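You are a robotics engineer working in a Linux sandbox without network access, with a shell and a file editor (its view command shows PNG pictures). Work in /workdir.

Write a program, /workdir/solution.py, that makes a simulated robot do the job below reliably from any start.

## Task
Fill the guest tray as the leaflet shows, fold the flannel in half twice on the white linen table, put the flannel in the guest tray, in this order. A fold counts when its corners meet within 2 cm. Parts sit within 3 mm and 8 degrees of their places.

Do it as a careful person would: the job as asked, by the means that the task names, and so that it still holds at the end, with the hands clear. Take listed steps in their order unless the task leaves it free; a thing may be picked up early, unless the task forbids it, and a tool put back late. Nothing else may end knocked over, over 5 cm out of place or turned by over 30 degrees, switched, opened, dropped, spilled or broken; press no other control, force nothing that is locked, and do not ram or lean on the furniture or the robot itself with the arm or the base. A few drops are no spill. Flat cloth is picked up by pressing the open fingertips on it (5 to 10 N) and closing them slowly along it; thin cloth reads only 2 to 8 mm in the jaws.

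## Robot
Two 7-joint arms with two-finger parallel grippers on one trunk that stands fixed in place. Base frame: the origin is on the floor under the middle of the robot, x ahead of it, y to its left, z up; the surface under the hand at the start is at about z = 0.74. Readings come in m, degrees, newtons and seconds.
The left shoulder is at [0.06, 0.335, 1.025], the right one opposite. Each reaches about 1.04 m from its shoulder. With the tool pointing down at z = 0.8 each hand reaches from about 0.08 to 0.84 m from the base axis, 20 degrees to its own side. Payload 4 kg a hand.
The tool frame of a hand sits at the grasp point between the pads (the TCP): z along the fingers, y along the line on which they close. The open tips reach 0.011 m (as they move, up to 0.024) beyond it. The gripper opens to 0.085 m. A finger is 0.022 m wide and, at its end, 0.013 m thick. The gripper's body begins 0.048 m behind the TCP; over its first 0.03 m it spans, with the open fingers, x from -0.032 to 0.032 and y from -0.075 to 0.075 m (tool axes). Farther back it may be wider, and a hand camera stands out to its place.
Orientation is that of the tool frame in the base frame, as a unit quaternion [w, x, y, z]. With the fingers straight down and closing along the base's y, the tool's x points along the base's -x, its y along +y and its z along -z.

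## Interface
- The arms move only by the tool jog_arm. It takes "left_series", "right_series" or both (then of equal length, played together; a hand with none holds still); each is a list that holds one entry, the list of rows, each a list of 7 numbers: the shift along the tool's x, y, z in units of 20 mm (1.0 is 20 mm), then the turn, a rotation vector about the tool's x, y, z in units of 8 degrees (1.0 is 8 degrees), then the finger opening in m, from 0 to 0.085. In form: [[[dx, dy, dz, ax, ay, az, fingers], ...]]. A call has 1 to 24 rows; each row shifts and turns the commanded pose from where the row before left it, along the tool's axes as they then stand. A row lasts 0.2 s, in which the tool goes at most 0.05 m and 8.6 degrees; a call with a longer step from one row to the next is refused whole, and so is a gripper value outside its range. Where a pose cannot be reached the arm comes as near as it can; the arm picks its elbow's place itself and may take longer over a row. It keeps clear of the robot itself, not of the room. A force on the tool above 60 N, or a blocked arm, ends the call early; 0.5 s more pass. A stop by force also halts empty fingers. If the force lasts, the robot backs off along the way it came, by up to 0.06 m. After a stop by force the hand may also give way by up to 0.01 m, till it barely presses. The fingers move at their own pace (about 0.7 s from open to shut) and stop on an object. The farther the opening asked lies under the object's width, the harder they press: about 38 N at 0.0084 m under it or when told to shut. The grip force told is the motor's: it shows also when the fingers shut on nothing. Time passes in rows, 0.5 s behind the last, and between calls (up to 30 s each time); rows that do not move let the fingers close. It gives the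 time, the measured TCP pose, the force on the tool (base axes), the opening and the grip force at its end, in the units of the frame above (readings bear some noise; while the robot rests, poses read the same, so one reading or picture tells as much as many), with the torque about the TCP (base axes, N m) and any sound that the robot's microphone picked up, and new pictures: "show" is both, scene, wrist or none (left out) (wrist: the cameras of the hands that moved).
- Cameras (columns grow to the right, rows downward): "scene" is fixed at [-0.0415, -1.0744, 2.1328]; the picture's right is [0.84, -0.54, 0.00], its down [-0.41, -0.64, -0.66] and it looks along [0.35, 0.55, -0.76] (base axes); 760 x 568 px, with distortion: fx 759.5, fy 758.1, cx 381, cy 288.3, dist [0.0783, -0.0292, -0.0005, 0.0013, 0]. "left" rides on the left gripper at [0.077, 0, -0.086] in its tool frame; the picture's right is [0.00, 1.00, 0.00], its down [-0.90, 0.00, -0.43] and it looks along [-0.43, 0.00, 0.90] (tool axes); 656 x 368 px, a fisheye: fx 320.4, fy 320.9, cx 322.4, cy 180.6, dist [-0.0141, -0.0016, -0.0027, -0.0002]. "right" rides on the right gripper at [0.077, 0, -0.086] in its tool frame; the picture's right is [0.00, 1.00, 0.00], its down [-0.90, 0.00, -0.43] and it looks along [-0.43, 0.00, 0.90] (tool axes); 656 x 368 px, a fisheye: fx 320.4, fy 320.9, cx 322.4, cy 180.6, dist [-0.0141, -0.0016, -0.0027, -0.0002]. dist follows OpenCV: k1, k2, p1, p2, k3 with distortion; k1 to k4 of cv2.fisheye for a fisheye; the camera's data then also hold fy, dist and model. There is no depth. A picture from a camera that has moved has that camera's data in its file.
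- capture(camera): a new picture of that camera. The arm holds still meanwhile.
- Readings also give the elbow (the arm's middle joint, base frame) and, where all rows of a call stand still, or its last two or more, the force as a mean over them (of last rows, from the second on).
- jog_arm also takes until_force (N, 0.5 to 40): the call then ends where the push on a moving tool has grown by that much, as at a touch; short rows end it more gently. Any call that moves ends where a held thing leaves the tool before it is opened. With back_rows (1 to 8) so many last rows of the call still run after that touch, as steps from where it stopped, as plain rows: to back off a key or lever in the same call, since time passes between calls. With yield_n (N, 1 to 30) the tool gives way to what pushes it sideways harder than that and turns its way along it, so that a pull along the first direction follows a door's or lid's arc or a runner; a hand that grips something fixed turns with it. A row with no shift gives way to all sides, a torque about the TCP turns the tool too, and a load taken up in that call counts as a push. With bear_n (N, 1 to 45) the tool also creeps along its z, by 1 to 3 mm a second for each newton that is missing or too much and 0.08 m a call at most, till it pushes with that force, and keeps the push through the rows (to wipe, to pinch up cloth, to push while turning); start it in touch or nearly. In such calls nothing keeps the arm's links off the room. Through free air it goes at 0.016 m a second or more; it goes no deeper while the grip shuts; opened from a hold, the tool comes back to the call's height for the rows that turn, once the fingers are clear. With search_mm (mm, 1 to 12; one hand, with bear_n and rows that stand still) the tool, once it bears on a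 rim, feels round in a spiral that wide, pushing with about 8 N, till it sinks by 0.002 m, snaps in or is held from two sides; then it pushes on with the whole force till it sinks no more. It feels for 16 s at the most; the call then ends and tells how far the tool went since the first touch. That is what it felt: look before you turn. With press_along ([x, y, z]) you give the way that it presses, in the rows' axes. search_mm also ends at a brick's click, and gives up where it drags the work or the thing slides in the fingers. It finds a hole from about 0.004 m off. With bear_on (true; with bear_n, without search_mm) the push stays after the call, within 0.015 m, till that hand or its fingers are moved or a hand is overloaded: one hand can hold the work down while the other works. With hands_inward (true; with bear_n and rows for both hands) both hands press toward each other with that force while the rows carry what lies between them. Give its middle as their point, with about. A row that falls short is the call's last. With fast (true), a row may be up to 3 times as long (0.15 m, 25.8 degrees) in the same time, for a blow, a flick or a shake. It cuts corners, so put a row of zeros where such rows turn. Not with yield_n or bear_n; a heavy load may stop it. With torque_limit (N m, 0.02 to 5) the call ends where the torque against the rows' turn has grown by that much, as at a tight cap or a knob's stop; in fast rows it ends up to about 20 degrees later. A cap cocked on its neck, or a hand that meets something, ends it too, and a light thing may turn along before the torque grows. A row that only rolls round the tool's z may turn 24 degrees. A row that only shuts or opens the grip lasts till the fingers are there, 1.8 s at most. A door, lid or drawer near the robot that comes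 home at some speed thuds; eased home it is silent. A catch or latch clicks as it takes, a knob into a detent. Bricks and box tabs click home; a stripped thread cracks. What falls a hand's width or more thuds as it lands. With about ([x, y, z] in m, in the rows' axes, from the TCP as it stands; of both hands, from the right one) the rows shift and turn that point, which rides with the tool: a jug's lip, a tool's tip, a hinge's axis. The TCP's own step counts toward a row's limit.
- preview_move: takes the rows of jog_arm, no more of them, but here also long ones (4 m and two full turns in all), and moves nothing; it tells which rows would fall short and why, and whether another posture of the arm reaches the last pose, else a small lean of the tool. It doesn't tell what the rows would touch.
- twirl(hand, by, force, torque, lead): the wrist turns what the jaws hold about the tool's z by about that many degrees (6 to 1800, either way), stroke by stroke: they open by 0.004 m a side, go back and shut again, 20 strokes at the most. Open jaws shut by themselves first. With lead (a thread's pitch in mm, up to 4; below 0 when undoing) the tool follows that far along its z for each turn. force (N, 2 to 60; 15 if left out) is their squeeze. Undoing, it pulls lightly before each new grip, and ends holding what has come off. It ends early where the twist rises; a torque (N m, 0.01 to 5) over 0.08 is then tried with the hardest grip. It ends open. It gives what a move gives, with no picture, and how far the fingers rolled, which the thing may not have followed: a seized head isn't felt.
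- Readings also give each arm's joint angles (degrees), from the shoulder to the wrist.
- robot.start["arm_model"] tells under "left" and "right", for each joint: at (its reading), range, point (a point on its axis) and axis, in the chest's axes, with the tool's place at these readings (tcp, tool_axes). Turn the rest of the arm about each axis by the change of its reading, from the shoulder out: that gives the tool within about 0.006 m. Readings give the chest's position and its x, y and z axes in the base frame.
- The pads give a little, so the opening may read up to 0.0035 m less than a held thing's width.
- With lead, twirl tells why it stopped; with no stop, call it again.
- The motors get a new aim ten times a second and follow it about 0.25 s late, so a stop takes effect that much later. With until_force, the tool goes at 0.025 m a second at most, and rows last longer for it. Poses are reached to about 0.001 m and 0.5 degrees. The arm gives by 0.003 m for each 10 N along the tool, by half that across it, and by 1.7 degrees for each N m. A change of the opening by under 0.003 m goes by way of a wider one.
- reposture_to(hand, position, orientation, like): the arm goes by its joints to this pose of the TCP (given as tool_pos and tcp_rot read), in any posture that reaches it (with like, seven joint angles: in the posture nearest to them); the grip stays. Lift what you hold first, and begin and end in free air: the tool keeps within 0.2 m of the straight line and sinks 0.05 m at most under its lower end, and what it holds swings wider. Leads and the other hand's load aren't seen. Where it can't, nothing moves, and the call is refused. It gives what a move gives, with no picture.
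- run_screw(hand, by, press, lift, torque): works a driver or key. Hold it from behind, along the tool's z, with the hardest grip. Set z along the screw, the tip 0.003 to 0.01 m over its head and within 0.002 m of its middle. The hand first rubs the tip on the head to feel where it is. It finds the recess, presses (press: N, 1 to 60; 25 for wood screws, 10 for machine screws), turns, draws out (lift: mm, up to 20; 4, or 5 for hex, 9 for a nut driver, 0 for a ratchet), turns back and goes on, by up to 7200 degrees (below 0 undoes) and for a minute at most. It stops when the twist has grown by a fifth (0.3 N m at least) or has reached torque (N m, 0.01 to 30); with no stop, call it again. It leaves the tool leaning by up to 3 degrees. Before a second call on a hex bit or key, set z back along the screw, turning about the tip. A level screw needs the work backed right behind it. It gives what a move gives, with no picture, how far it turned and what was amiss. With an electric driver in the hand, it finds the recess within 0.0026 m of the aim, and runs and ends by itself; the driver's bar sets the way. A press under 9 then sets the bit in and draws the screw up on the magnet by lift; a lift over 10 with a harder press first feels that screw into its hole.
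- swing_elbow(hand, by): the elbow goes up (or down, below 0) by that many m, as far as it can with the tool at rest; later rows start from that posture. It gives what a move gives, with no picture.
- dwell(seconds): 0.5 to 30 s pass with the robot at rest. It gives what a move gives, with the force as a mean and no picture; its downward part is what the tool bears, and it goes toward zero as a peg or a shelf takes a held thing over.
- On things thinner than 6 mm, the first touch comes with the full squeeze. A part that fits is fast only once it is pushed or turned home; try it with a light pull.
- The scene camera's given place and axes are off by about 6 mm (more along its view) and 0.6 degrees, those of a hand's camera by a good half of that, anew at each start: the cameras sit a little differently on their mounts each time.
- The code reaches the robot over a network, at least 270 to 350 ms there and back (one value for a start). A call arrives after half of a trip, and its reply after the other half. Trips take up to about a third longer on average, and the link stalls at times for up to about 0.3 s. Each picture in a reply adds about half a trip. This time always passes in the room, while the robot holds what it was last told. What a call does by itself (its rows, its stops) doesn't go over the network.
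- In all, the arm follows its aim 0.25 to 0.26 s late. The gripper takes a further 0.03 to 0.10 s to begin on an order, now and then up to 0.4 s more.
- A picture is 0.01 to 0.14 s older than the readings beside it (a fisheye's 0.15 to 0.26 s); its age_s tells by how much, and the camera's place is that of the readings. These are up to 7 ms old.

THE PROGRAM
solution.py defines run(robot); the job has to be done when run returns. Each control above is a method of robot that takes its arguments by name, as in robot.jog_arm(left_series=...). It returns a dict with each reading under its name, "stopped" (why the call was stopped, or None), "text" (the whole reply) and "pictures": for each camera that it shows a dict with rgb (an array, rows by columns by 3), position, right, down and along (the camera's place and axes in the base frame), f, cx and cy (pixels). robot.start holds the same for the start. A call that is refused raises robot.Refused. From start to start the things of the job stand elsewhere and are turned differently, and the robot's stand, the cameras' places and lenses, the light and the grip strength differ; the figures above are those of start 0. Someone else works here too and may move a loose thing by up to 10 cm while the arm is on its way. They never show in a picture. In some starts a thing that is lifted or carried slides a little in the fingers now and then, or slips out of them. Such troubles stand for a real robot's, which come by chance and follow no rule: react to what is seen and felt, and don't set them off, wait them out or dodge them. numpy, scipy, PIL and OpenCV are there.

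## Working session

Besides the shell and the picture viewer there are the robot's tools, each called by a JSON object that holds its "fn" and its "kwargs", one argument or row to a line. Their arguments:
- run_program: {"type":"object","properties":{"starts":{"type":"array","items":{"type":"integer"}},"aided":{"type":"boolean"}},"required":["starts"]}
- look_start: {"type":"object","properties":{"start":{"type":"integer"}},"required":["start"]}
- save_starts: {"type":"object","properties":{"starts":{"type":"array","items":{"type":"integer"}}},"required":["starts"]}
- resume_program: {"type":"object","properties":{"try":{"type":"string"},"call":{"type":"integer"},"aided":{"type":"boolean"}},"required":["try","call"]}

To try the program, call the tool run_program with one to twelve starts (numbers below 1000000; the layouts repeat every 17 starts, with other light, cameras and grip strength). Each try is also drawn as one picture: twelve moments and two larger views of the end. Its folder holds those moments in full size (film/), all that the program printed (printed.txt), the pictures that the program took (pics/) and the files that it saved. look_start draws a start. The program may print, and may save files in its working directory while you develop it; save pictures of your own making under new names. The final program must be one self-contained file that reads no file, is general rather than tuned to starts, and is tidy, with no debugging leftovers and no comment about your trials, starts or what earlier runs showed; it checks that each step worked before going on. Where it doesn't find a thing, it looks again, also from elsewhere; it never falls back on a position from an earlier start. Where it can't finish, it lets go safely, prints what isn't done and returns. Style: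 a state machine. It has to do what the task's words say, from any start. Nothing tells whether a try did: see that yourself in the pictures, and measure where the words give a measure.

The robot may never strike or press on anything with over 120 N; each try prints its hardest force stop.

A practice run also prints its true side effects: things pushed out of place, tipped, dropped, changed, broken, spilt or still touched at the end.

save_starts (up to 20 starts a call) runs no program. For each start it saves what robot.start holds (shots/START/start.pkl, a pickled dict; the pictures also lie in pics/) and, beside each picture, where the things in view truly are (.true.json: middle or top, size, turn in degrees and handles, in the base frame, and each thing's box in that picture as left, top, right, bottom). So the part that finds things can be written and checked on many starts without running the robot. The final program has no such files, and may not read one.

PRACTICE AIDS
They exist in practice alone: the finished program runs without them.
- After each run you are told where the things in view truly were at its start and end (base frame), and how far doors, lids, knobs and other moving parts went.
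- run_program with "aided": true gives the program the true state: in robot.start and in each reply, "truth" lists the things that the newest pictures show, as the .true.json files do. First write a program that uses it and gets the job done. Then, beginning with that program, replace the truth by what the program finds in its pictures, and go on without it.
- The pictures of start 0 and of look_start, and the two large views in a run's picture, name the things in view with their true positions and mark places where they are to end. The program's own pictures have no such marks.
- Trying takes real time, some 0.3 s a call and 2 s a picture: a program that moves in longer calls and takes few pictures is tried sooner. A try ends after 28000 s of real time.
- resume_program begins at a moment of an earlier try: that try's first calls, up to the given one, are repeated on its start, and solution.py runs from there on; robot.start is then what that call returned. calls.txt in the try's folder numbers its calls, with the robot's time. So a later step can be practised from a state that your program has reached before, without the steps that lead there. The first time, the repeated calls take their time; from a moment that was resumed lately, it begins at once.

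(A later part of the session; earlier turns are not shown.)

```bash
cd /workdir; wc -l dev/p*.py; cat dev/p1_geometry.py dev/p2_plan.py
```

```text
  232 dev/p1_geometry.py
  265 dev/p2_plan.py
  139 dev/p3_view.py
  202 dev/p4_fit.py
  107 dev/p5_cloth.py
  134 dev/p6_scene.py
  129 dev/p7_motion.py
  235 dev/p8_job.py
  361 dev/p9_flannel.py
 1804 total
"""Fills the guest tray, folds the flannel twice and lays it into the tray.

Everything is found anew with the two hand cameras, which are first calibrated on
the tray.  Lengths are in metres and angles in degrees, in the base frame.
"""
from collections import Counter, namedtuple
from dataclasses import dataclass, field
from enum import Enum
from functools import cache, cached_property
from itertools import permutations, product

import cv2
import numpy as np
from scipy.spatial.transform import Rotation

# ---------------------------------------------------------------------------
# Geometry
# ---------------------------------------------------------------------------

TABLE = 0.74
UP = np.array([0.0, 0.0, 1.0])
SIDE = {"left": 1, "right": -1}
OTHER = {"left": "right", "right": "left"}


def rot(axis, degrees):
    c, s = np.cos(np.radians(degrees)), np.sin(np.radians(degrees))
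    i, j = {"x": (1, 2), "y": (2, 0), "z": (0, 1)}[axis]
    turn = np.eye(3)
    turn[i, i], turn[i, j], turn[j, i], turn[j, j] = c, -s, s, c
    return turn


def heading(degrees):
    return np.array([np.cos(np.radians(degrees)), np.sin(np.radians(degrees)), 0.0])


def azimuth(vector):
    return float(np.degrees(np.arctan2(vector[1], vector[0])))


def wrap(degrees, period=360.0):
    return (degrees + period / 2) % period - period / 2


def unit(vector):
    return vector / (np.linalg.norm(vector, axis=-1, keepdims=True) + 1e-12)


def on_table(xy, height=0.0):
    return np.array([xy[0], xy[1], TABLE + height])


class Pose:
    """A rigid placement: position p and rotation matrix R."""

    def __init__(self, p=(0, 0, 0), R=np.eye(3)):
        self.p, self.R = np.array(p, float), R

    def __call__(self, points):
        return np.asarray(points) @ self.R.T + self.p

    def __mul__(self, other):
        return Pose(self(other.p), self.R @ other.R)

    def inverse(self):
        return Pose(-self.p @ self.R, self.R.T)

    def shifted(self, shift):
        return Pose(self.p + shift, self.R)

    def raised(self, height):
        return self.shifted(UP * height)

    @property
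    def yaw(self):
        return azimuth(self.R[:, 0])

    @property
    def lean(self):
        return float(np.degrees(np.arccos(np.clip(self.R[2, 2], -1, 1))))

    def angle_to(self, other):
        cosine = (np.trace(self.R.T @ other.R) - 1) / 2
        return float(np.degrees(np.arccos(np.clip(cosine, -1, 1))))


def upright(xy, yaw=0.0, height=0.0):
    return Pose(on_table(xy, height), rot("z", yaw))


def pointing(facing, tilt=0.0, roll=0.0):
    """Tool rotation: fingers down, camera side towards the azimuth `facing`.

    `tilt` swings the fingers towards the camera side, `roll` to the left of it.
    """
    return rot("z", facing) @ rot("x", roll) @ rot("y", -tilt) @ np.diag([1.0, -1.0, -1.0])


# ---------------------------------------------------------------------------
# The things of the job
# ---------------------------------------------------------------------------

# An upright prism over a rounded rectangle; `wall` makes it hollow.
Prism = namedtuple("Prism", "half_x half_y corner top wall", defaults=[0.0])
# Where the pads take a part, in its frame: the height of their lowest corner, the
# place, the azimuths the hand may face (None: any), the width held and a price.
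Grip = namedtuple("Grip", "low xy facings width price")
# What shows in pictures: the outline of a solid cloud or else a closed line, and how the
# tones inside it differ from those outside (None: in any way).
Edge = namedtuple("Edge", "points solid contrast")
BRIGHTER = np.array([1.0, 0.0, 0.0])


def cylinder(radius, top, wall=0.0):
    return Prism(radius, radius, radius, top, wall)


def loop(half_x, half_y, corner, z, spacing=0.003):
    """Evenly spaced points round a rounded rectangle at the height z."""
    turn = np.radians(np.arange(0.5, 360, 1.0))
    rays = np.c_[np.cos(turn), np.sin(turn)]
    line = np.sign(rays) * [half_x - corner, half_y - corner] + corner * rays
    line = np.vstack([line, line[:1]])
    along = np.r_[0, np.cumsum(np.linalg.norm(np.diff(line, axis=0), axis=1))]
    at = np.linspace(0, along[-1], max(16, int(along[-1] / spacing)), endpoint=False)
    return np.c_[np.interp(at, along, line[:, 0]), np.interp(at, along, line[:, 1]), np.full(len(at), z)]


def circle(radius, z):
    return loop(radius, radius, radius, z, 0.002)


def lathe(*profile):
    return np.vstack([circle(radius, z) for radius, z in profile])


def round_rim(outer, inner, z, contrast):
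    return [Edge(circle(outer, z), False, contrast), Edge(circle(inner, z), False, -contrast)]


@dataclass
class Part:
    name: str
    seat: tuple               # (u, v, z) of its foot in the tray's frame
    depth: float              # how far its foot sinks under the mouth of its seat
    bodies: list              # convex point clouds that make it up, from the bottom up
    prisms: list              # what the hand has to keep clear of
    grips: list
    rests: tuple              # the turns about its x in which it can come to rest
    colours: tuple            # those of its bodies
    edges: list = None        # its outline, unless it is white and shows by its rim
    oblong: bool = False
    drop: float = 0.0         # it is let go this far over its seat
    pose: Pose = field(default=None, repr=False)

    def __post_init__(self):
        self.edges = self.edges or [Edge(cloud, True, None) for cloud in self.bodies]
        self.white = self.colours[0] == "white"
        self.cloud = np.vstack(self.bodies)
        self.middle = np.array([0.0, 0.0, self.prisms[0].top / 2])

    def edges_at(self, pose):
        """A white part that has fallen over shows by its outline and the inner side of its rim."""
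        return [Edge(self.bodies[0], True, BRIGHTER), self.edges[1]] if self.white and pose.lean > 45 else self.edges

    def foot(self, pose):
        """The z of its lowest point."""
        return pose(self.cloud)[:, 2].min()

    def resting(self, xy, R, height=0.0):
        """The pose with the rotation R in which it has its middle over xy and rests at `height` over the table."""
        pose = Pose(on_table(xy) - R @ self.middle, R)
        return pose.raised(TABLE + height - self.foot(pose))


def bottle(colour):
    return Part(f"{colour} bottle", (*RINGS[colour], TRAY_FLOOR), 0.012,
                [lathe((0.013, 0.0), (0.014, 0.002), (0.014, 0.059), (0.0125, 0.064), (0.009, 0.067)),
                 lathe((0.0095, 0.067), (0.0095, 0.079))],
                [cylinder(0.014, 0.065), cylinder(0.0095, 0.08)],
                [Grip(0.030, (0, 0), None, 0.028, 0.0), Grip(0.039, (0, 0), None, 0.028, 0.3)], (0, 90), (colour, "white"))


def leaflet_steps():
    """The parts in the order of the leaflet's steps; within a step the order is free."""
    jar = Part("jar", (0.1324, -0.0607, TRAY_FLOOR), 0.012,
               [lathe((0.023, 0.0), (0.024, 0.002), (0.024, 0.0455))], [cylinder(0.024, 0.046)],
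               [Grip(0.017, (0, 0), None, 0.048, 0.0), Grip(0.026, (0, 0), None, 0.048, 0.3)], (0, 90, 180), ("white",),
               edges=round_rim(0.024, 0.0208, 0.0455, BRIGHTER))
    lid = Part("lid", (0.1324, -0.0607, 0.044), 0.008,
               [lathe((0.02, 0.0), (0.025, 0.007), (0.025, 0.014)), lathe((0.0085, 0.015), (0.0085, 0.029))],
               [cylinder(0.025, 0.015), cylinder(0.0085, 0.03)], [Grip(0.017, (0, 0), None, 0.017, 0.0)],
               (0, 137, 180), ("brown",))
    tumbler = Part("tumbler", (0.0479, -0.0524, TRAY_FLOOR), 0.012,
                   [lathe((0.0255, 0.0), (0.0265, 0.002), (0.0283, 0.084))], [cylinder(0.0285, 0.085)],
                   [Grip(0.045, (0, 0), None, 0.056, 0.0), Grip(0.06, (0, 0), None, 0.056, 0.3)], (0, 70, 89, 180), ("teal",))
    dish = Part("dish", (0.048, 0.0404, TRAY_FLOOR), 0.012,
                [np.vstack([loop(0.043, 0.028, 0.009, z) for z in (0.002, 0.025)])],
                [Prism(0.043, 0.028, 0.009, 0.026, 0.004), Prism(0.043, 0.028, 0.009, 0.014)],
                [Grip(0.0145, (x, 0), (0, 180), 0.056, abs(x) * 30) for x in (0, -0.014, 0.014, -0.024, 0.024)]
                + [Grip(0.0165, (x, y), (0, 180), 0.004, 0.8 + abs(x) * 30)
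                   for x in (0, -0.015, 0.015) for y in (-0.026, 0.026)]
                + [Grip(0.0165, (x, 0), (90, -90), 0.004, 1.2) for x in (-0.041, 0.041)], (0, 90, 180), ("white",),
                edges=[Edge(loop(0.043, 0.028, 0.009, 0.025), False, BRIGHTER),
                       Edge(loop(0.039, 0.024, 0.005, 0.025), False, -BRIGHTER)], oblong=True)
    soap = Part("soap", (0.048, 0.0404, 0.02), 0.012,
                [np.vstack([loop(0.028 - inset, 0.018 - inset, 0.007 - inset, z) for inset, z in
                            ((0.0045, 0.0), (0.0015, 0.002), (0, 0.006), (0, 0.016), (0.0015, 0.02), (0.0045, 0.022))])],
                [Prism(0.028, 0.018, 0.007, 0.022)],
                [Grip(0.009, (x, 0), (0, 180), 0.036, abs(x) * 40) for x in (0, -0.012, 0.012)]
                + [Grip(0.009, (0, 0), (90, -90), 0.056, 0.2), Grip(0.014, (0, 0), (0, 180), 0.036, 2.0)],
                (0, 90), ("pink",), oblong=True, drop=0.0045)
    return [[bottle(colour) for colour in RINGS], [jar], [lid], [tumbler], [dish], [soap]]


# The tray's frame: u runs from the flannel's compartment to the pockets, v to the left.
TRAY_HALF = np.array([0.18, 0.1])
TRAY_FLOOR, TRAY_DECK = 0.006, 0.018
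WALL = 0.097                  # the v of the long walls
COMPARTMENT = np.array([-0.081, 0.0, TRAY_FLOOR])
RINGS = {"orange": (0.1502, 0.0706), "green": (0.1501, 0.002), "blue": (0.1079, 0.0362)}
TRAY_BODY = np.vstack([loop(*TRAY_HALF, 0.006, z) for z in (0.002, 0.0267)])
TRAY_EDGES = ([Edge(TRAY_BODY, True, np.array([-0.3, 1.0, 2.0]))]
              + [edge._replace(points=edge.points + [*RINGS[colour], 0])
                 for colour, contrast in (("green", (0, -3.0, 0)), ("blue", (0, -1.0, -1.5)))
                 for edge in round_rim(0.0195, 0.0161, 0.0186, np.array(contrast))])
TRAY_PRISMS = [((0, 0, 0), Prism(0.18, 0.1, 0.006, 0.028, 0.006)),
               ((0, 0, 0), Prism(0.18, 0.1, 0.006, TRAY_FLOOR)),
               ((0.093, 0, 0), Prism(0.081, 0.094, 0.0, TRAY_DECK))]
LEAFLET_FOOT = 0.46           # the leaflet stands at least this far behind the table's edge
LEAFLET_SLOPE = 0.55          # and leans back by this much for each metre of height


# ---------------------------------------------------------------------------
# The arms and the hands
# ---------------------------------------------------------------------------

UPPER_ARM, FOREARM, WRIST_TO_TCP = 0.421, 0.314, 0.3095
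CAMERA = np.array([0.077, 0.0, -0.086])
CAMERA_AXIS = unit(np.array([-0.43, 0.0, 0.903]))
WIDE = 0.085
PAD_HALF, FINGER = 0.011, 0.013       # a fingertip's half width and its thickness


def shoulder(hand):
    return np.array([0.06, 0.335 * SIDE[hand], 1.025])


def posture(hand, tool):
    """The joint angles with the elbow up, and the wrist's distance from the shoulder."""
    mirror = np.diag([1.0, -SIDE[hand], 1.0])
    wrist = mirror @ (tool.p - WRIST_TO_TCP * tool.R[:, 2] - shoulder(hand))
    span = np.linalg.norm(wrist)
    bend = np.arccos(np.clip((span ** 2 - UPPER_ARM ** 2 - FOREARM ** 2) / (2 * UPPER_ARM * FOREARM), -1, 1))
    lift = np.arccos(wrist[2] / span) - np.arctan2(FOREARM * np.sin(bend), UPPER_ARM + FOREARM * np.cos(bend))
    q1, q2, q4 = azimuth(wrist), np.degrees(lift), np.degrees(bend)
    rest = (rot("z", q1) @ rot("y", q2 + q4)).T @ mirror @ tool.R @ mirror @ rot("z", 180)
    q5 = wrap(-azimuth(rest[:, 2]), 180)
    rest = rot("z", q5) @ rest
    q6 = np.degrees(np.arctan2(rest[0, 2], rest[2, 2]))
    q7 = -azimuth((rot("y", -q6) @ rest)[:, 0])
    return np.array([q1, q2, 0.0, q4, q5, q6, q7]), span


def strain(hand, tool):
    """How awkward a tool pose is for the arm: near 0 when easy, infinite when out of reach."""
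    q, span = posture(hand, tool)
    roll = abs(q[6]) if abs(q[5]) > 30 else abs(wrap(q[4] + q[6]))
    if not 0.28 < span < 0.725 or abs(q[5]) > 110 or roll > 150 or abs(q[0]) > 85:
        return np.inf
    excess = np.array([(span - 0.70) / 0.02, (0.34 - span) / 0.06, (abs(q[5]) - 95) / 15,
                       (15 - abs(q[5])) / 25, (roll - 100) / 40, (abs(q[4]) - 50) / 50])
    return float(np.sum(np.maximum(excess, 0) ** 2) + 0.1 * (roll / 100) ** 2)


def tip_reach(opening):
    """How far the fingertips reach beyond the TCP."""
    return np.sqrt(0.0575 ** 2 - (opening / 2 - 0.0055) ** 2) - 0.033


def hand_boxes(opening):
    """The hand as boxes (x, y and z ranges) in the tool's frame."""
    y, tip = opening / 2, tip_reach(opening)
    finger = [((-PAD_HALF, PAD_HALF), (y, y + 0.013), (tip - 0.04, tip)),
              ((-0.016, 0.016), (y, y + 0.029), (tip - 0.057, tip - 0.04)),
              ((-0.014, 0.014), (0.055, 0.073), (-0.09, -0.032))]
    mirrored = [(xs, (-ys[1], -ys[0]), zs) for xs, ys, zs in finger]
    return finger + mirrored + [((-0.02, 0.02), (-0.05, 0.05), (-0.068, -0.046)),
                                ((-0.032, 0.032), (-0.04, 0.04), (-0.095, -0.068)),
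                                ((-0.053, -0.028), (-0.018, 0.018), (-0.112, -0.075)),
                                ((0.058, 0.094), (-0.016, 0.016), (-0.11, -0.076)),
                                ((0.03, 0.079), (-0.048, 0.048), (-0.153, -0.133)),
                                ((-0.038, 0.038), (-0.038, 0.038), (-0.2, -0.095))]


@cache
def hand_points(opening):
    """Points all over the hand's surface."""
    points = []
    for box in hand_boxes(opening):
        spacing = 0.012 if box[2][1] > -0.06 else 0.024
        ticks = [np.linspace(low, high, int(np.ceil((high - low) / spacing - 0.1)) + 1) for low, high in box]
        points += [point for point in product(*ticks) if any(c in ends for c, ends in zip(point, box))]
    return np.array(points)


def facing_of(tool):
    """The azimuth of the hand's camera side, whatever the tilt."""
    return azimuth(tool.R[:, 1]) + 90


def sweep(hand, start, goal, wrist_roll=None):
    """Poses from start to goal that turn the way round which the last joint allows."""
    def bearing(tool):
        return azimuth(tool.p - WRIST_TO_TCP * tool.R[:, 2] - shoulder(hand))

    first, last = (wrap(facing_of(tool) - bearing(tool)) for tool in (start, goal))
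    if wrist_roll is not None and abs(first) > 110 and first * wrist_roll * SIDE[hand] > 0:
        first -= 360 * np.sign(first)
    turn = last - first + wrap(bearing(goal) - bearing(start))
    rest = Rotation.from_matrix((rot("z", turn) @ start.R).T @ goal.R).as_rotvec()
    count = int(max(abs(turn) / 30, np.linalg.norm(goal.p - start.p) / 0.12, np.linalg.norm(rest) / 0.5)) + 1
    return [Pose(start.p + s * (goal.p - start.p),
                 rot("z", s * turn) @ start.R @ Rotation.from_rotvec(s * rest).as_matrix())
            for s in np.arange(1, count + 1) / count]


# ---------------------------------------------------------------------------
# Planning a carry
# ---------------------------------------------------------------------------

TILTS = (0, 15, 25, 35, 45, 55)
CRUISE = TABLE + 0.115        # the hand and its load pass over everything at this height
PICK_PLAY, PLACE_PLAY = 0.018, 0.007   # how much wider than the part the fingers open

Carry = namedtuple("Carry", "price hand grip pick place seat")


def distance_to(prism, points):
    """The distance of points, given in the prism's frame, from it (below 0 inside)."""
    over = np.abs(points[..., :2]) - [prism.half_x - prism.corner, prism.half_y - prism.corner]
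    side = np.linalg.norm(np.maximum(over, 0), axis=-1) + np.minimum(over.max(-1), 0) - prism.corner
    if prism.wall:
        side = np.abs(side + prism.wall / 2) - prism.wall / 2
    above = points[..., 2] - prism.top
    return np.hypot(np.maximum(side, 0), np.maximum(above, 0)) + np.minimum(np.maximum(side, above), 0)


class Clutter:
    """What stands on the table, as the hand has to see it."""

    def __init__(self, table_edge):
        self.table_edge = table_edge
        self.items = []

    def add(self, pose, prisms, slack=0.0):
        """`slack` tells how much nearer than usual the hand may come."""
        self.items += [(pose, prism, slack) for prism in prisms]

    def clearance(self, points, target):
        """The least distance from each set of points (..., n, 3) to anything."""
        height = points[..., 2] - TABLE
        foot = max(self.table_edge + LEAFLET_FOOT, target[0] + 0.045)
        least = np.minimum(height + 0.008, 0.87 * (foot + LEAFLET_SLOPE * height - points[..., 0]))
        for pose, prism, slack in self.items:
            if np.linalg.norm((pose.p - target)[:2]) < 0.25 + max(prism[:2]):
                least = np.minimum(least, distance_to(prism, pose.inverse()(points)) + slack)
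        return least.min(-1)


def grasp(grip, facing, tilt):
    """The tool's pose in the part's frame."""
    R = pointing(facing, tilt)
    bite = 0.011 if grip.low > 0.02 else 0.006
    height = grip.low + bite * np.cos(np.radians(tilt)) + PAD_HALF * np.sin(np.radians(tilt))
    return Pose(np.array([*grip.xy, height]) - (tip_reach(grip.width) - bite) * R[:, 2], R)


def aloft(tool, part_pose):
    """The tool lifted till the part in it is at cruising height."""
    return tool.raised(CRUISE - part_pose.p[2])


def grasp_prices(hand, part, pose, tools, opening, clutter):
    """The price of each tool pose for taking the part at `pose`, or leaving it there."""
    prices = np.array([max(strain(hand, tool), strain(hand, aloft(tool, pose))) for tool in tools])
    usable = np.flatnonzero(np.isfinite(prices))
    if len(usable):
        shape = hand_points(opening)
        points = np.array([tools[i](shape) for i in usable])
        room = clutter.clearance(points, pose.p)
        inside = np.min([distance_to(prism, pose.inverse()(points)).min(-1) for prism in part.prisms], axis=0)
        prices[usable] += np.where((room < 0.003) | (inside < 0.001), np.inf,
                                   (np.maximum(0.013 - room, 0) / 0.006) ** 2)
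    return prices


def plan_carry(hand, part, source, seats, clutter):
    """The cheapest way for a hand to bring the part from `source` to one of the poses `seats`."""
    options = []
    for grip, tilt in product(part.grips, TILTS):
        facings = grip.facings or np.arange(0, 360, 10)
        holds = [grasp(grip, facing, tilt) for facing in facings]
        picks = [source * hold for hold in holds]
        pick_prices = grasp_prices(hand, part, source, picks, min(WIDE, grip.width + PICK_PLAY), clutter)
        if not np.isfinite(pick_prices).any():
            continue
        for seat in seats:
            places = [seat.raised(part.drop) * hold for hold in holds]
            place_prices = grasp_prices(hand, part, seat, places, grip.width + PLACE_PLAY, clutter)
            pairs = ([(i, i) for i in range(len(holds))] if grip.facings else
                     product(np.argsort(pick_prices)[:4], np.argsort(place_prices)[:4]))
            for i, j in pairs:
                turn = abs(wrap(facing_of(picks[i]) - facing_of(places[j])))
                price = grip.price + tilt / 50 + turn / 400 + pick_prices[i] + place_prices[j]
                if np.isfinite(price):
                    goal = Pose(seat.p, places[j].R @ holds[i].R.T)
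                    options.append(Carry(price, hand, grip, picks[i], places[j], goal))
    for option in sorted(options, key=lambda option: option.price):
        way = sweep(hand, aloft(option.pick, source), aloft(option.place, option.seat))
        if all(np.isfinite(strain(hand, tool)) for tool in way):
            return option
    return None


# ---------------------------------------------------------------------------
# Planning the hands' poses at the flannel
# ---------------------------------------------------------------------------

# How the fingers take the flannel: their opening, how far the inner one is from the edge, how much higher
# it stands than the outer one, the most that the hand leans for that, and the push.
Pinch = namedtuple("Pinch", "opening bite step lean force")
HEM = Pinch(0.04, 0.02, 0.0035, 7, 7)         # one layer at its edge
PLEAT = Pinch(0.03, 0.05, 0.0, 0, 6)          # the top layer alone
END = Pinch(0.064, 0.055, 0.0064, 10, 10)     # two layers at their edge
BACK = Pinch(0.07, 0.045, 0.013, 20, 10)      # four layers at their crease
PLEATS = [PLEAT, Pinch(0.04, 0.06, 0.0, 0, 8), Pinch(0.05, 0.07, 0.0, 0, 9)]

Stance = namedtuple("Stance", "price tool tilt")


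def first_of(option):
    return option[0]


def pose_prices(hand, tools, clutter, opening):
    """What each tool pose costs in strain and in nearness to things."""
    prices = np.array([strain(hand, tool) for tool in tools])
    usable = np.flatnonzero(np.isfinite(prices))
    if len(usable):
        points = np.array([tools[i](hand_points(opening)) for i in usable])
        points[..., 2] = np.maximum(points[..., 2], TABLE + 0.015)
        prices[usable] += (np.maximum(0.02 - clutter.clearance(points, tools[0].p), 0) / 0.01) ** 2
    return prices


def leaning(xy, height, towards, lean, facing, tilt):
    """A tool pose that closes along the azimuth `towards`, the fingertips trailing the hand by the angle `lean`.

    The camera faces to the left or right of that way (`facing` is 90 or -90).
    """
    R = rot("z", towards) @ rot("y", lean) @ pointing(facing, tilt)
    return Pose(on_table(xy, height) - tip_reach(0.0) * R[:, 2], R)


def hem_stance(hand, xy, height, inward, width, clutter, pitches=range(0, 35, 5)):
    """The easiest pose for a hand that holds a hem, facing the other hand `width` away, its price and its tilt."""
    tilts = [tilt for tilt in range(0, 55, 5) if tilt == 50 or width / 2 > heading(tilt) @ (0.094, -0.1, 0) + 0.017]
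    stances = list(product(tilts, pitches))
    tools = [leaning(xy, height, inward, -pitch, -90 * SIDE[hand], tilt) for tilt, pitch in stances]
    prices = pose_prices(hand, tools, clutter, 0.04) + [(abs(tilt - 20) + pitch) / 20 for tilt, pitch in stances]
    best = np.argmin(prices)
    return Stance(prices[best], tools[best], stances[best][0])


def pinching(pinch, edge, inward, facing, tilt):
    """The waypoints for a pinch at a point of the flannel's edge: the inner finger stays and the outer one comes to it."""
    return [(leaning(edge + (pinch.bite - gap / 2) * heading(inward)[:2], 0.0, inward,
                     -min(pinch.lean, np.degrees(pinch.step / (gap + FINGER))), facing, tilt), gap)
            for gap in np.linspace(pinch.opening, 0, int(pinch.opening / 0.004) + 1)]


def away(towards):
    """The facing (90 or -90) at which a hand that works across the table has its camera away from the robot."""
    return -90 if heading(towards)[1] > 0 else 90


def drawing(way, origin, towards, facing, tilt, lean=0):
    """The waypoints for a way that gives the fingertips' distances from `origin`, their heights and the openings."""
    return [(leaning(origin + on * heading(towards)[:2], height, towards, lean, facing, tilt), opening)
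            for on, height, opening in way]


def way_price(hand, way, clutter):
    """The price of the worst among a way's first, middle and last waypoints."""
    return max(pose_prices(hand, [tool], clutter, opening)[0] for tool, opening in (way[0], way[len(way) // 2], way[-1]))
```

```bash
cd /workdir; cat dev/p8_job.py
```

```text
# ---------------------------------------------------------------------------
# The job
# ---------------------------------------------------------------------------

State = Enum("State", "SURVEY CHOOSE PICK PLACE SEARCH ASSESS SPREAD UNFOLD FOLD_ONCE FOLD_AGAIN SLIDE STOW INSPECT DONE")

# Where each hand looks first (place, facing, slant), and where else the right one can look for parts.
OVERVIEW = [{"right": ((0.62, -0.16), 90, 0), "left": ((0.62, 0.26), -90, 0)},
            {"right": ((0.62, -0.42), 90, -5), "left": ((0.56, 0.15), 0, 0)}]
LOOKOUTS = [((0.52, -0.42), 0, 0), ((0.5, -0.52), -80, 0), ((0.78, -0.35), 0, 15), ((0.58, -0.12), 10, 0)]
RIM_ROUNDING = 0.0035         # a part that rests on the rim of its seat has sunk by less than this
SQUEEZE = 0.009               # the fingers are told to close this much more than a part is wide


class Looking:
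    """Finds things and keeps the scene up to date."""

    def __init__(self, robot):
        self.arms, self.scene = Arms(robot), Scene()

    def look_from(self, goals):
        self.arms.travel(goals, opening=WIDE, look=True)
        return [self.arms.view(hand) for hand in goals]

    def overlook(self, outlooks):
        return self.look_from({hand: gaze(on_table(xy), facing, 0.44, slant)
                               for hand, (xy, facing, slant) in outlooks.items()})

    def park(self, hand):
        if np.linalg.norm(self.arms.tool(hand).p - PARK[hand].p) > 0.02:
            self.arms.travel({hand: PARK[hand]})

    def withdraw(self, hand):
        """Opens a hand that is down among the things and takes it straight up."""
        arms = self.arms
        if arms.tool(hand).p[2] < CRUISE:
            arms.follow({hand: [arms.tool(hand).raised(0.004)]})
            arms.grip(hand, min(WIDE, arms.gap(hand) + 0.02))
            arms.follow({hand: [arms.tool(hand).raised(0.12)]})

    def look_down(self, target, distance):
        """A view from as straight over the target as either hand gets."""
        def price(option):
            hand, turn, slant = option
            return strain(hand, pose(*option)) + abs(turn) / 200 + slant / 10 - SIDE[hand] * target[1]

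        def pose(hand, turn, slant):
            return gaze(target, azimuth(target - shoulder(hand)) + turn, distance, slant)

        best = min(product(SIDE, range(-60, 61, 30), (0, 10, 20, 30)), key=price)
        self.park(OTHER[best[0]])
        return self.look_from({best[0]: pose(*best)})

    def see_tray(self):
        """Makes sure of the tray's place."""
        scene = self.scene
        views = self.look_down(scene.tray.p, 0.36)
        try:
            scene.check_tray(views)
        except Setback:
            scene.find_tray(views + self.overlook(OVERVIEW[0]))
            scene.check_tray(self.look_down(scene.tray.p, 0.36))

    def look_round(self, hand, target):
        """Close views of the target from three sides."""
        radial = azimuth(target - shoulder(hand))
        views = []
        for turn, slant in ((-70, -20), (0, 20), (70, -20)):
            options = {(t, s): gaze(target, radial + (turn + t) * SIDE[hand], 0.28, slant + s)
                       for t in (-20, 0, 20) for s in (0, 10, 20, 30)}
            best = min(options, key=lambda key: strain(hand, options[key]) + abs(key[0]) / 100 + key[1] / 30)
            views += self.look_from({hand: options[best]})
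        return views

    def survey(self):
        arms, scene = self.arms, self.scene
        views = [view for outlooks in OVERVIEW for view in self.overlook(outlooks)]
        scene.find_tray(views)
        views += self.overlook({"right": LOOKOUTS[0]})
        views += self.look_round("left", scene.tray((0.02, 0.0, 0.02)))
        self.park("left")
        views += self.look_round("right", scene.tray((0.02, 0.0, 0.02)))
        scene.edge = find_table_edge(views)
        for hand in SIDE:
            own = [view for view in views if view.camera is arms.cameras[hand]]
            match = fit(own, TRAY_EDGES, scene.tray, TURNING + [0, 0, 0.0005, 0, 0, 0], (20, 14, 8, 5, 3, 2, 2),
                        calibrate=True)
            if match.share < 0.7 or scene.edge is None:
                raise Setback("the pictures of the tray do not agree")
        scene.move_tray(match.pose)
        scene.find_flannel(views[:4])
        views = own
        for part in scene.parts.values():
            scene.find_part(views[:4], part)
        return State.CHOOSE if all(part.pose for part in scene.parts.values()) else State.SEARCH

    def search(self):
        """Looks over the table till every part is found again."""
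        scene = self.scene
        self.park("left")
        views, loose = [], [part for part in scene.parts.values() if part.name not in scene.seated]
        for outlook in [outlooks["right"] for outlooks in OVERVIEW] + LOOKOUTS:
            views += self.overlook({"right": outlook})
            for part in loose[:]:
                if not (part.pose and scene.check_part(views, part)) and len(views) > 1:
                    scene.find_part(views, part)
                    if part.pose:
                        loose.remove(part)
                elif part.pose and len(views) > 1:
                    loose.remove(part)
            if not loose:
                return State.CHOOSE
        raise Setback("not found: " + ", ".join(part.name for part in loose))


class Filling(Looking):
    """The steps that bring the parts to their seats."""

    part = carry = hold = source = None

    def best_carry(self, part, source, goals, clutter, hands):
        carries = [plan_carry(hand, part, source, goals, clutter) for hand in hands]
        return min(filter(None, carries), key=lambda carry: carry.price, default=None)

    def choose(self):
        """Plans the next part's way to its seat, by a stop in the empty compartment if need be."""
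        scene = self.scene
        waiting = next(filter(None, ([p for p in step if p.name not in scene.seated] for step in scene.steps)), None)
        if not waiting:
            return State.ASSESS
        self.part = part = max(waiting, key=lambda p: (scene.over_tray(p.pose.p),
                                                       np.linalg.norm(scene.tray(p.seat) - shoulder("right"))))
        clutter, seats = scene.clutter(part), scene.seats(part)
        in_tray = scene.over_tray(part.pose.p)
        self.carry = self.best_carry(part, part.pose, seats, clutter, SIDE if in_tray else ["right"])
        if not in_tray and (self.carry is None or self.carry.price > 3):
            stops = [scene.tray * Pose(COMPARTMENT, rot("z", yaw)) for yaw in ((90, -90) if part.oblong else (0,))]
            first = plan_carry("right", part, part.pose, stops, clutter)
            second = first and self.best_carry(part, first.seat, seats, clutter, SIDE)
            if second and (self.carry is None or max(first.price, second.price) + 1 < self.carry.price):
                self.carry = first
        if self.carry is None:
            raise Setback("no way to take it")
        return State.PICK

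    def pick(self):
        arms, scene, part, carry = self.arms, self.scene, self.part, self.carry
        hand, width, planned = carry.hand, carry.grip.width, part.pose
        self.park(OTHER[hand])
        views = self.look_from({hand: aloft(carry.pick, planned)})
        if not scene.check_part(views, part):
            raise Setback(f"the {part.name} is not where it was")
        if np.linalg.norm(part.pose.p - planned.p) > 0.006 or part.pose.angle_to(planned) > 5:
            return State.CHOOSE
        self.hold, self.source = carry.pick.inverse() * planned, part.pose
        tool = part.pose * self.hold.inverse()
        arms.move({hand: [(aloft(tool, part.pose), min(WIDE, width + PICK_PLAY))]})
        if arms.touch(hand, tool):
            raise Setback(f"the fingers met something on the way to the {part.name}")
        arms.move({hand: [tool]})
        arms.grip(hand, max(0.0, width - SQUEEZE))
        if not self.holding():
            raise Setback(f"the fingers did not close on the {part.name}")
        arms.move({hand: [aloft(tool, part.pose)]})
        return State.PLACE

    def holding(self):
        width = self.carry.grip.width
        return max(0.001, width - 0.005) < self.arms.gap(self.carry.hand) < width + 0.004

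    def place(self):
        arms, scene, part, carry = self.arms, self.scene, self.part, self.carry
        hand, seat = carry.hand, scene.tray.inverse() * carry.seat
        final = np.linalg.norm(seat.p - part.seat) < 0.01
        part.pose = None
        arms.travel({hand: aloft(carry.place, carry.seat)}, look=True)
        if not self.holding():
            raise Setback(f"the {part.name} has left the fingers")
        view = arms.view(hand)
        scene.check_tray([view], [(view.tool * self.hold)(cloud) for cloud in part.bodies])
        seat = scene.tray * seat
        if final and not part.drop:
            self.insert(seat)
        else:
            self.set_down(seat, part.drop * final)
        self.release(seat)
        view = arms.view(hand)
        scene.check_tray([view])
        if not scene.check_part([view], part):
            raise Setback(f"the {part.name} is not where it was put")
        if final:
            scene.seated.add(part.name)
        return State.CHOOSE

    def set_down(self, pose, drop=0.0):
        """Lowers the held part till it stands at `pose`, or hangs `drop` over it."""
        hand, tool = self.carry.hand, pose * self.hold.inverse()
        if self.arms.touch(hand, tool.raised(0.012)):
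            raise Setback(f"something is in the way of the {self.part.name}")
        self.arms.touch(hand, tool.raised(drop or -0.003), step=0.003)

    def insert(self, seat):
        """Sets the held part into its seat; where it lands on the rim, the torque tells which way to shift."""
        arms, hand, depth, tool = self.arms, self.carry.hand, self.part.depth, seat * self.hold.inverse()
        if arms.touch(hand, tool.raised(depth + 0.008)):
            raise Setback(f"something is in the way of the {self.part.name}")
        for _ in range(6):
            arms.move({hand: [tool.raised(depth + 0.007)]}, still=1)
            idle = arms.wrench(hand)
            arms.bear(hand, 7, depth + 0.007)
            now = arms.tool(hand)
            if now.p[2] - tool.p[2] < depth - RIM_ROUNDING:
                return
            force, torque = arms.wrench(hand) - idle
            torque -= np.cross((now * self.hold).p - now.p, force)
            arms.move({hand: [now.raised(0.008)]})
            tool = tool.shifted(0.0015 * unit(np.cross(torque, UP)))
        raise Setback(f"the {self.part.name} does not go in")

    def release(self, pose):
        """Lets go of the part, which stands at `pose`, and looks down at it."""
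        arms, hand = self.arms, self.carry.hand
        tool = arms.tool(hand)
        arms.move({hand: [tool.raised(0.002), (tool.raised(0.002), self.carry.grip.width + PLACE_PLAY)]}, still=2)
        self.part.pose = pose
        arms.move({hand: [tool.raised(0.04), aloft(tool, pose)]}, step=0.02)
        arms.grip(hand, WIDE, look=True)

    def put_back(self):
        """Returns the held part to where it was taken from."""
        self.arms.travel({self.carry.hand: aloft(self.source * self.hold.inverse(), self.source)})
        self.set_down(self.source)
        self.release(self.source)
```

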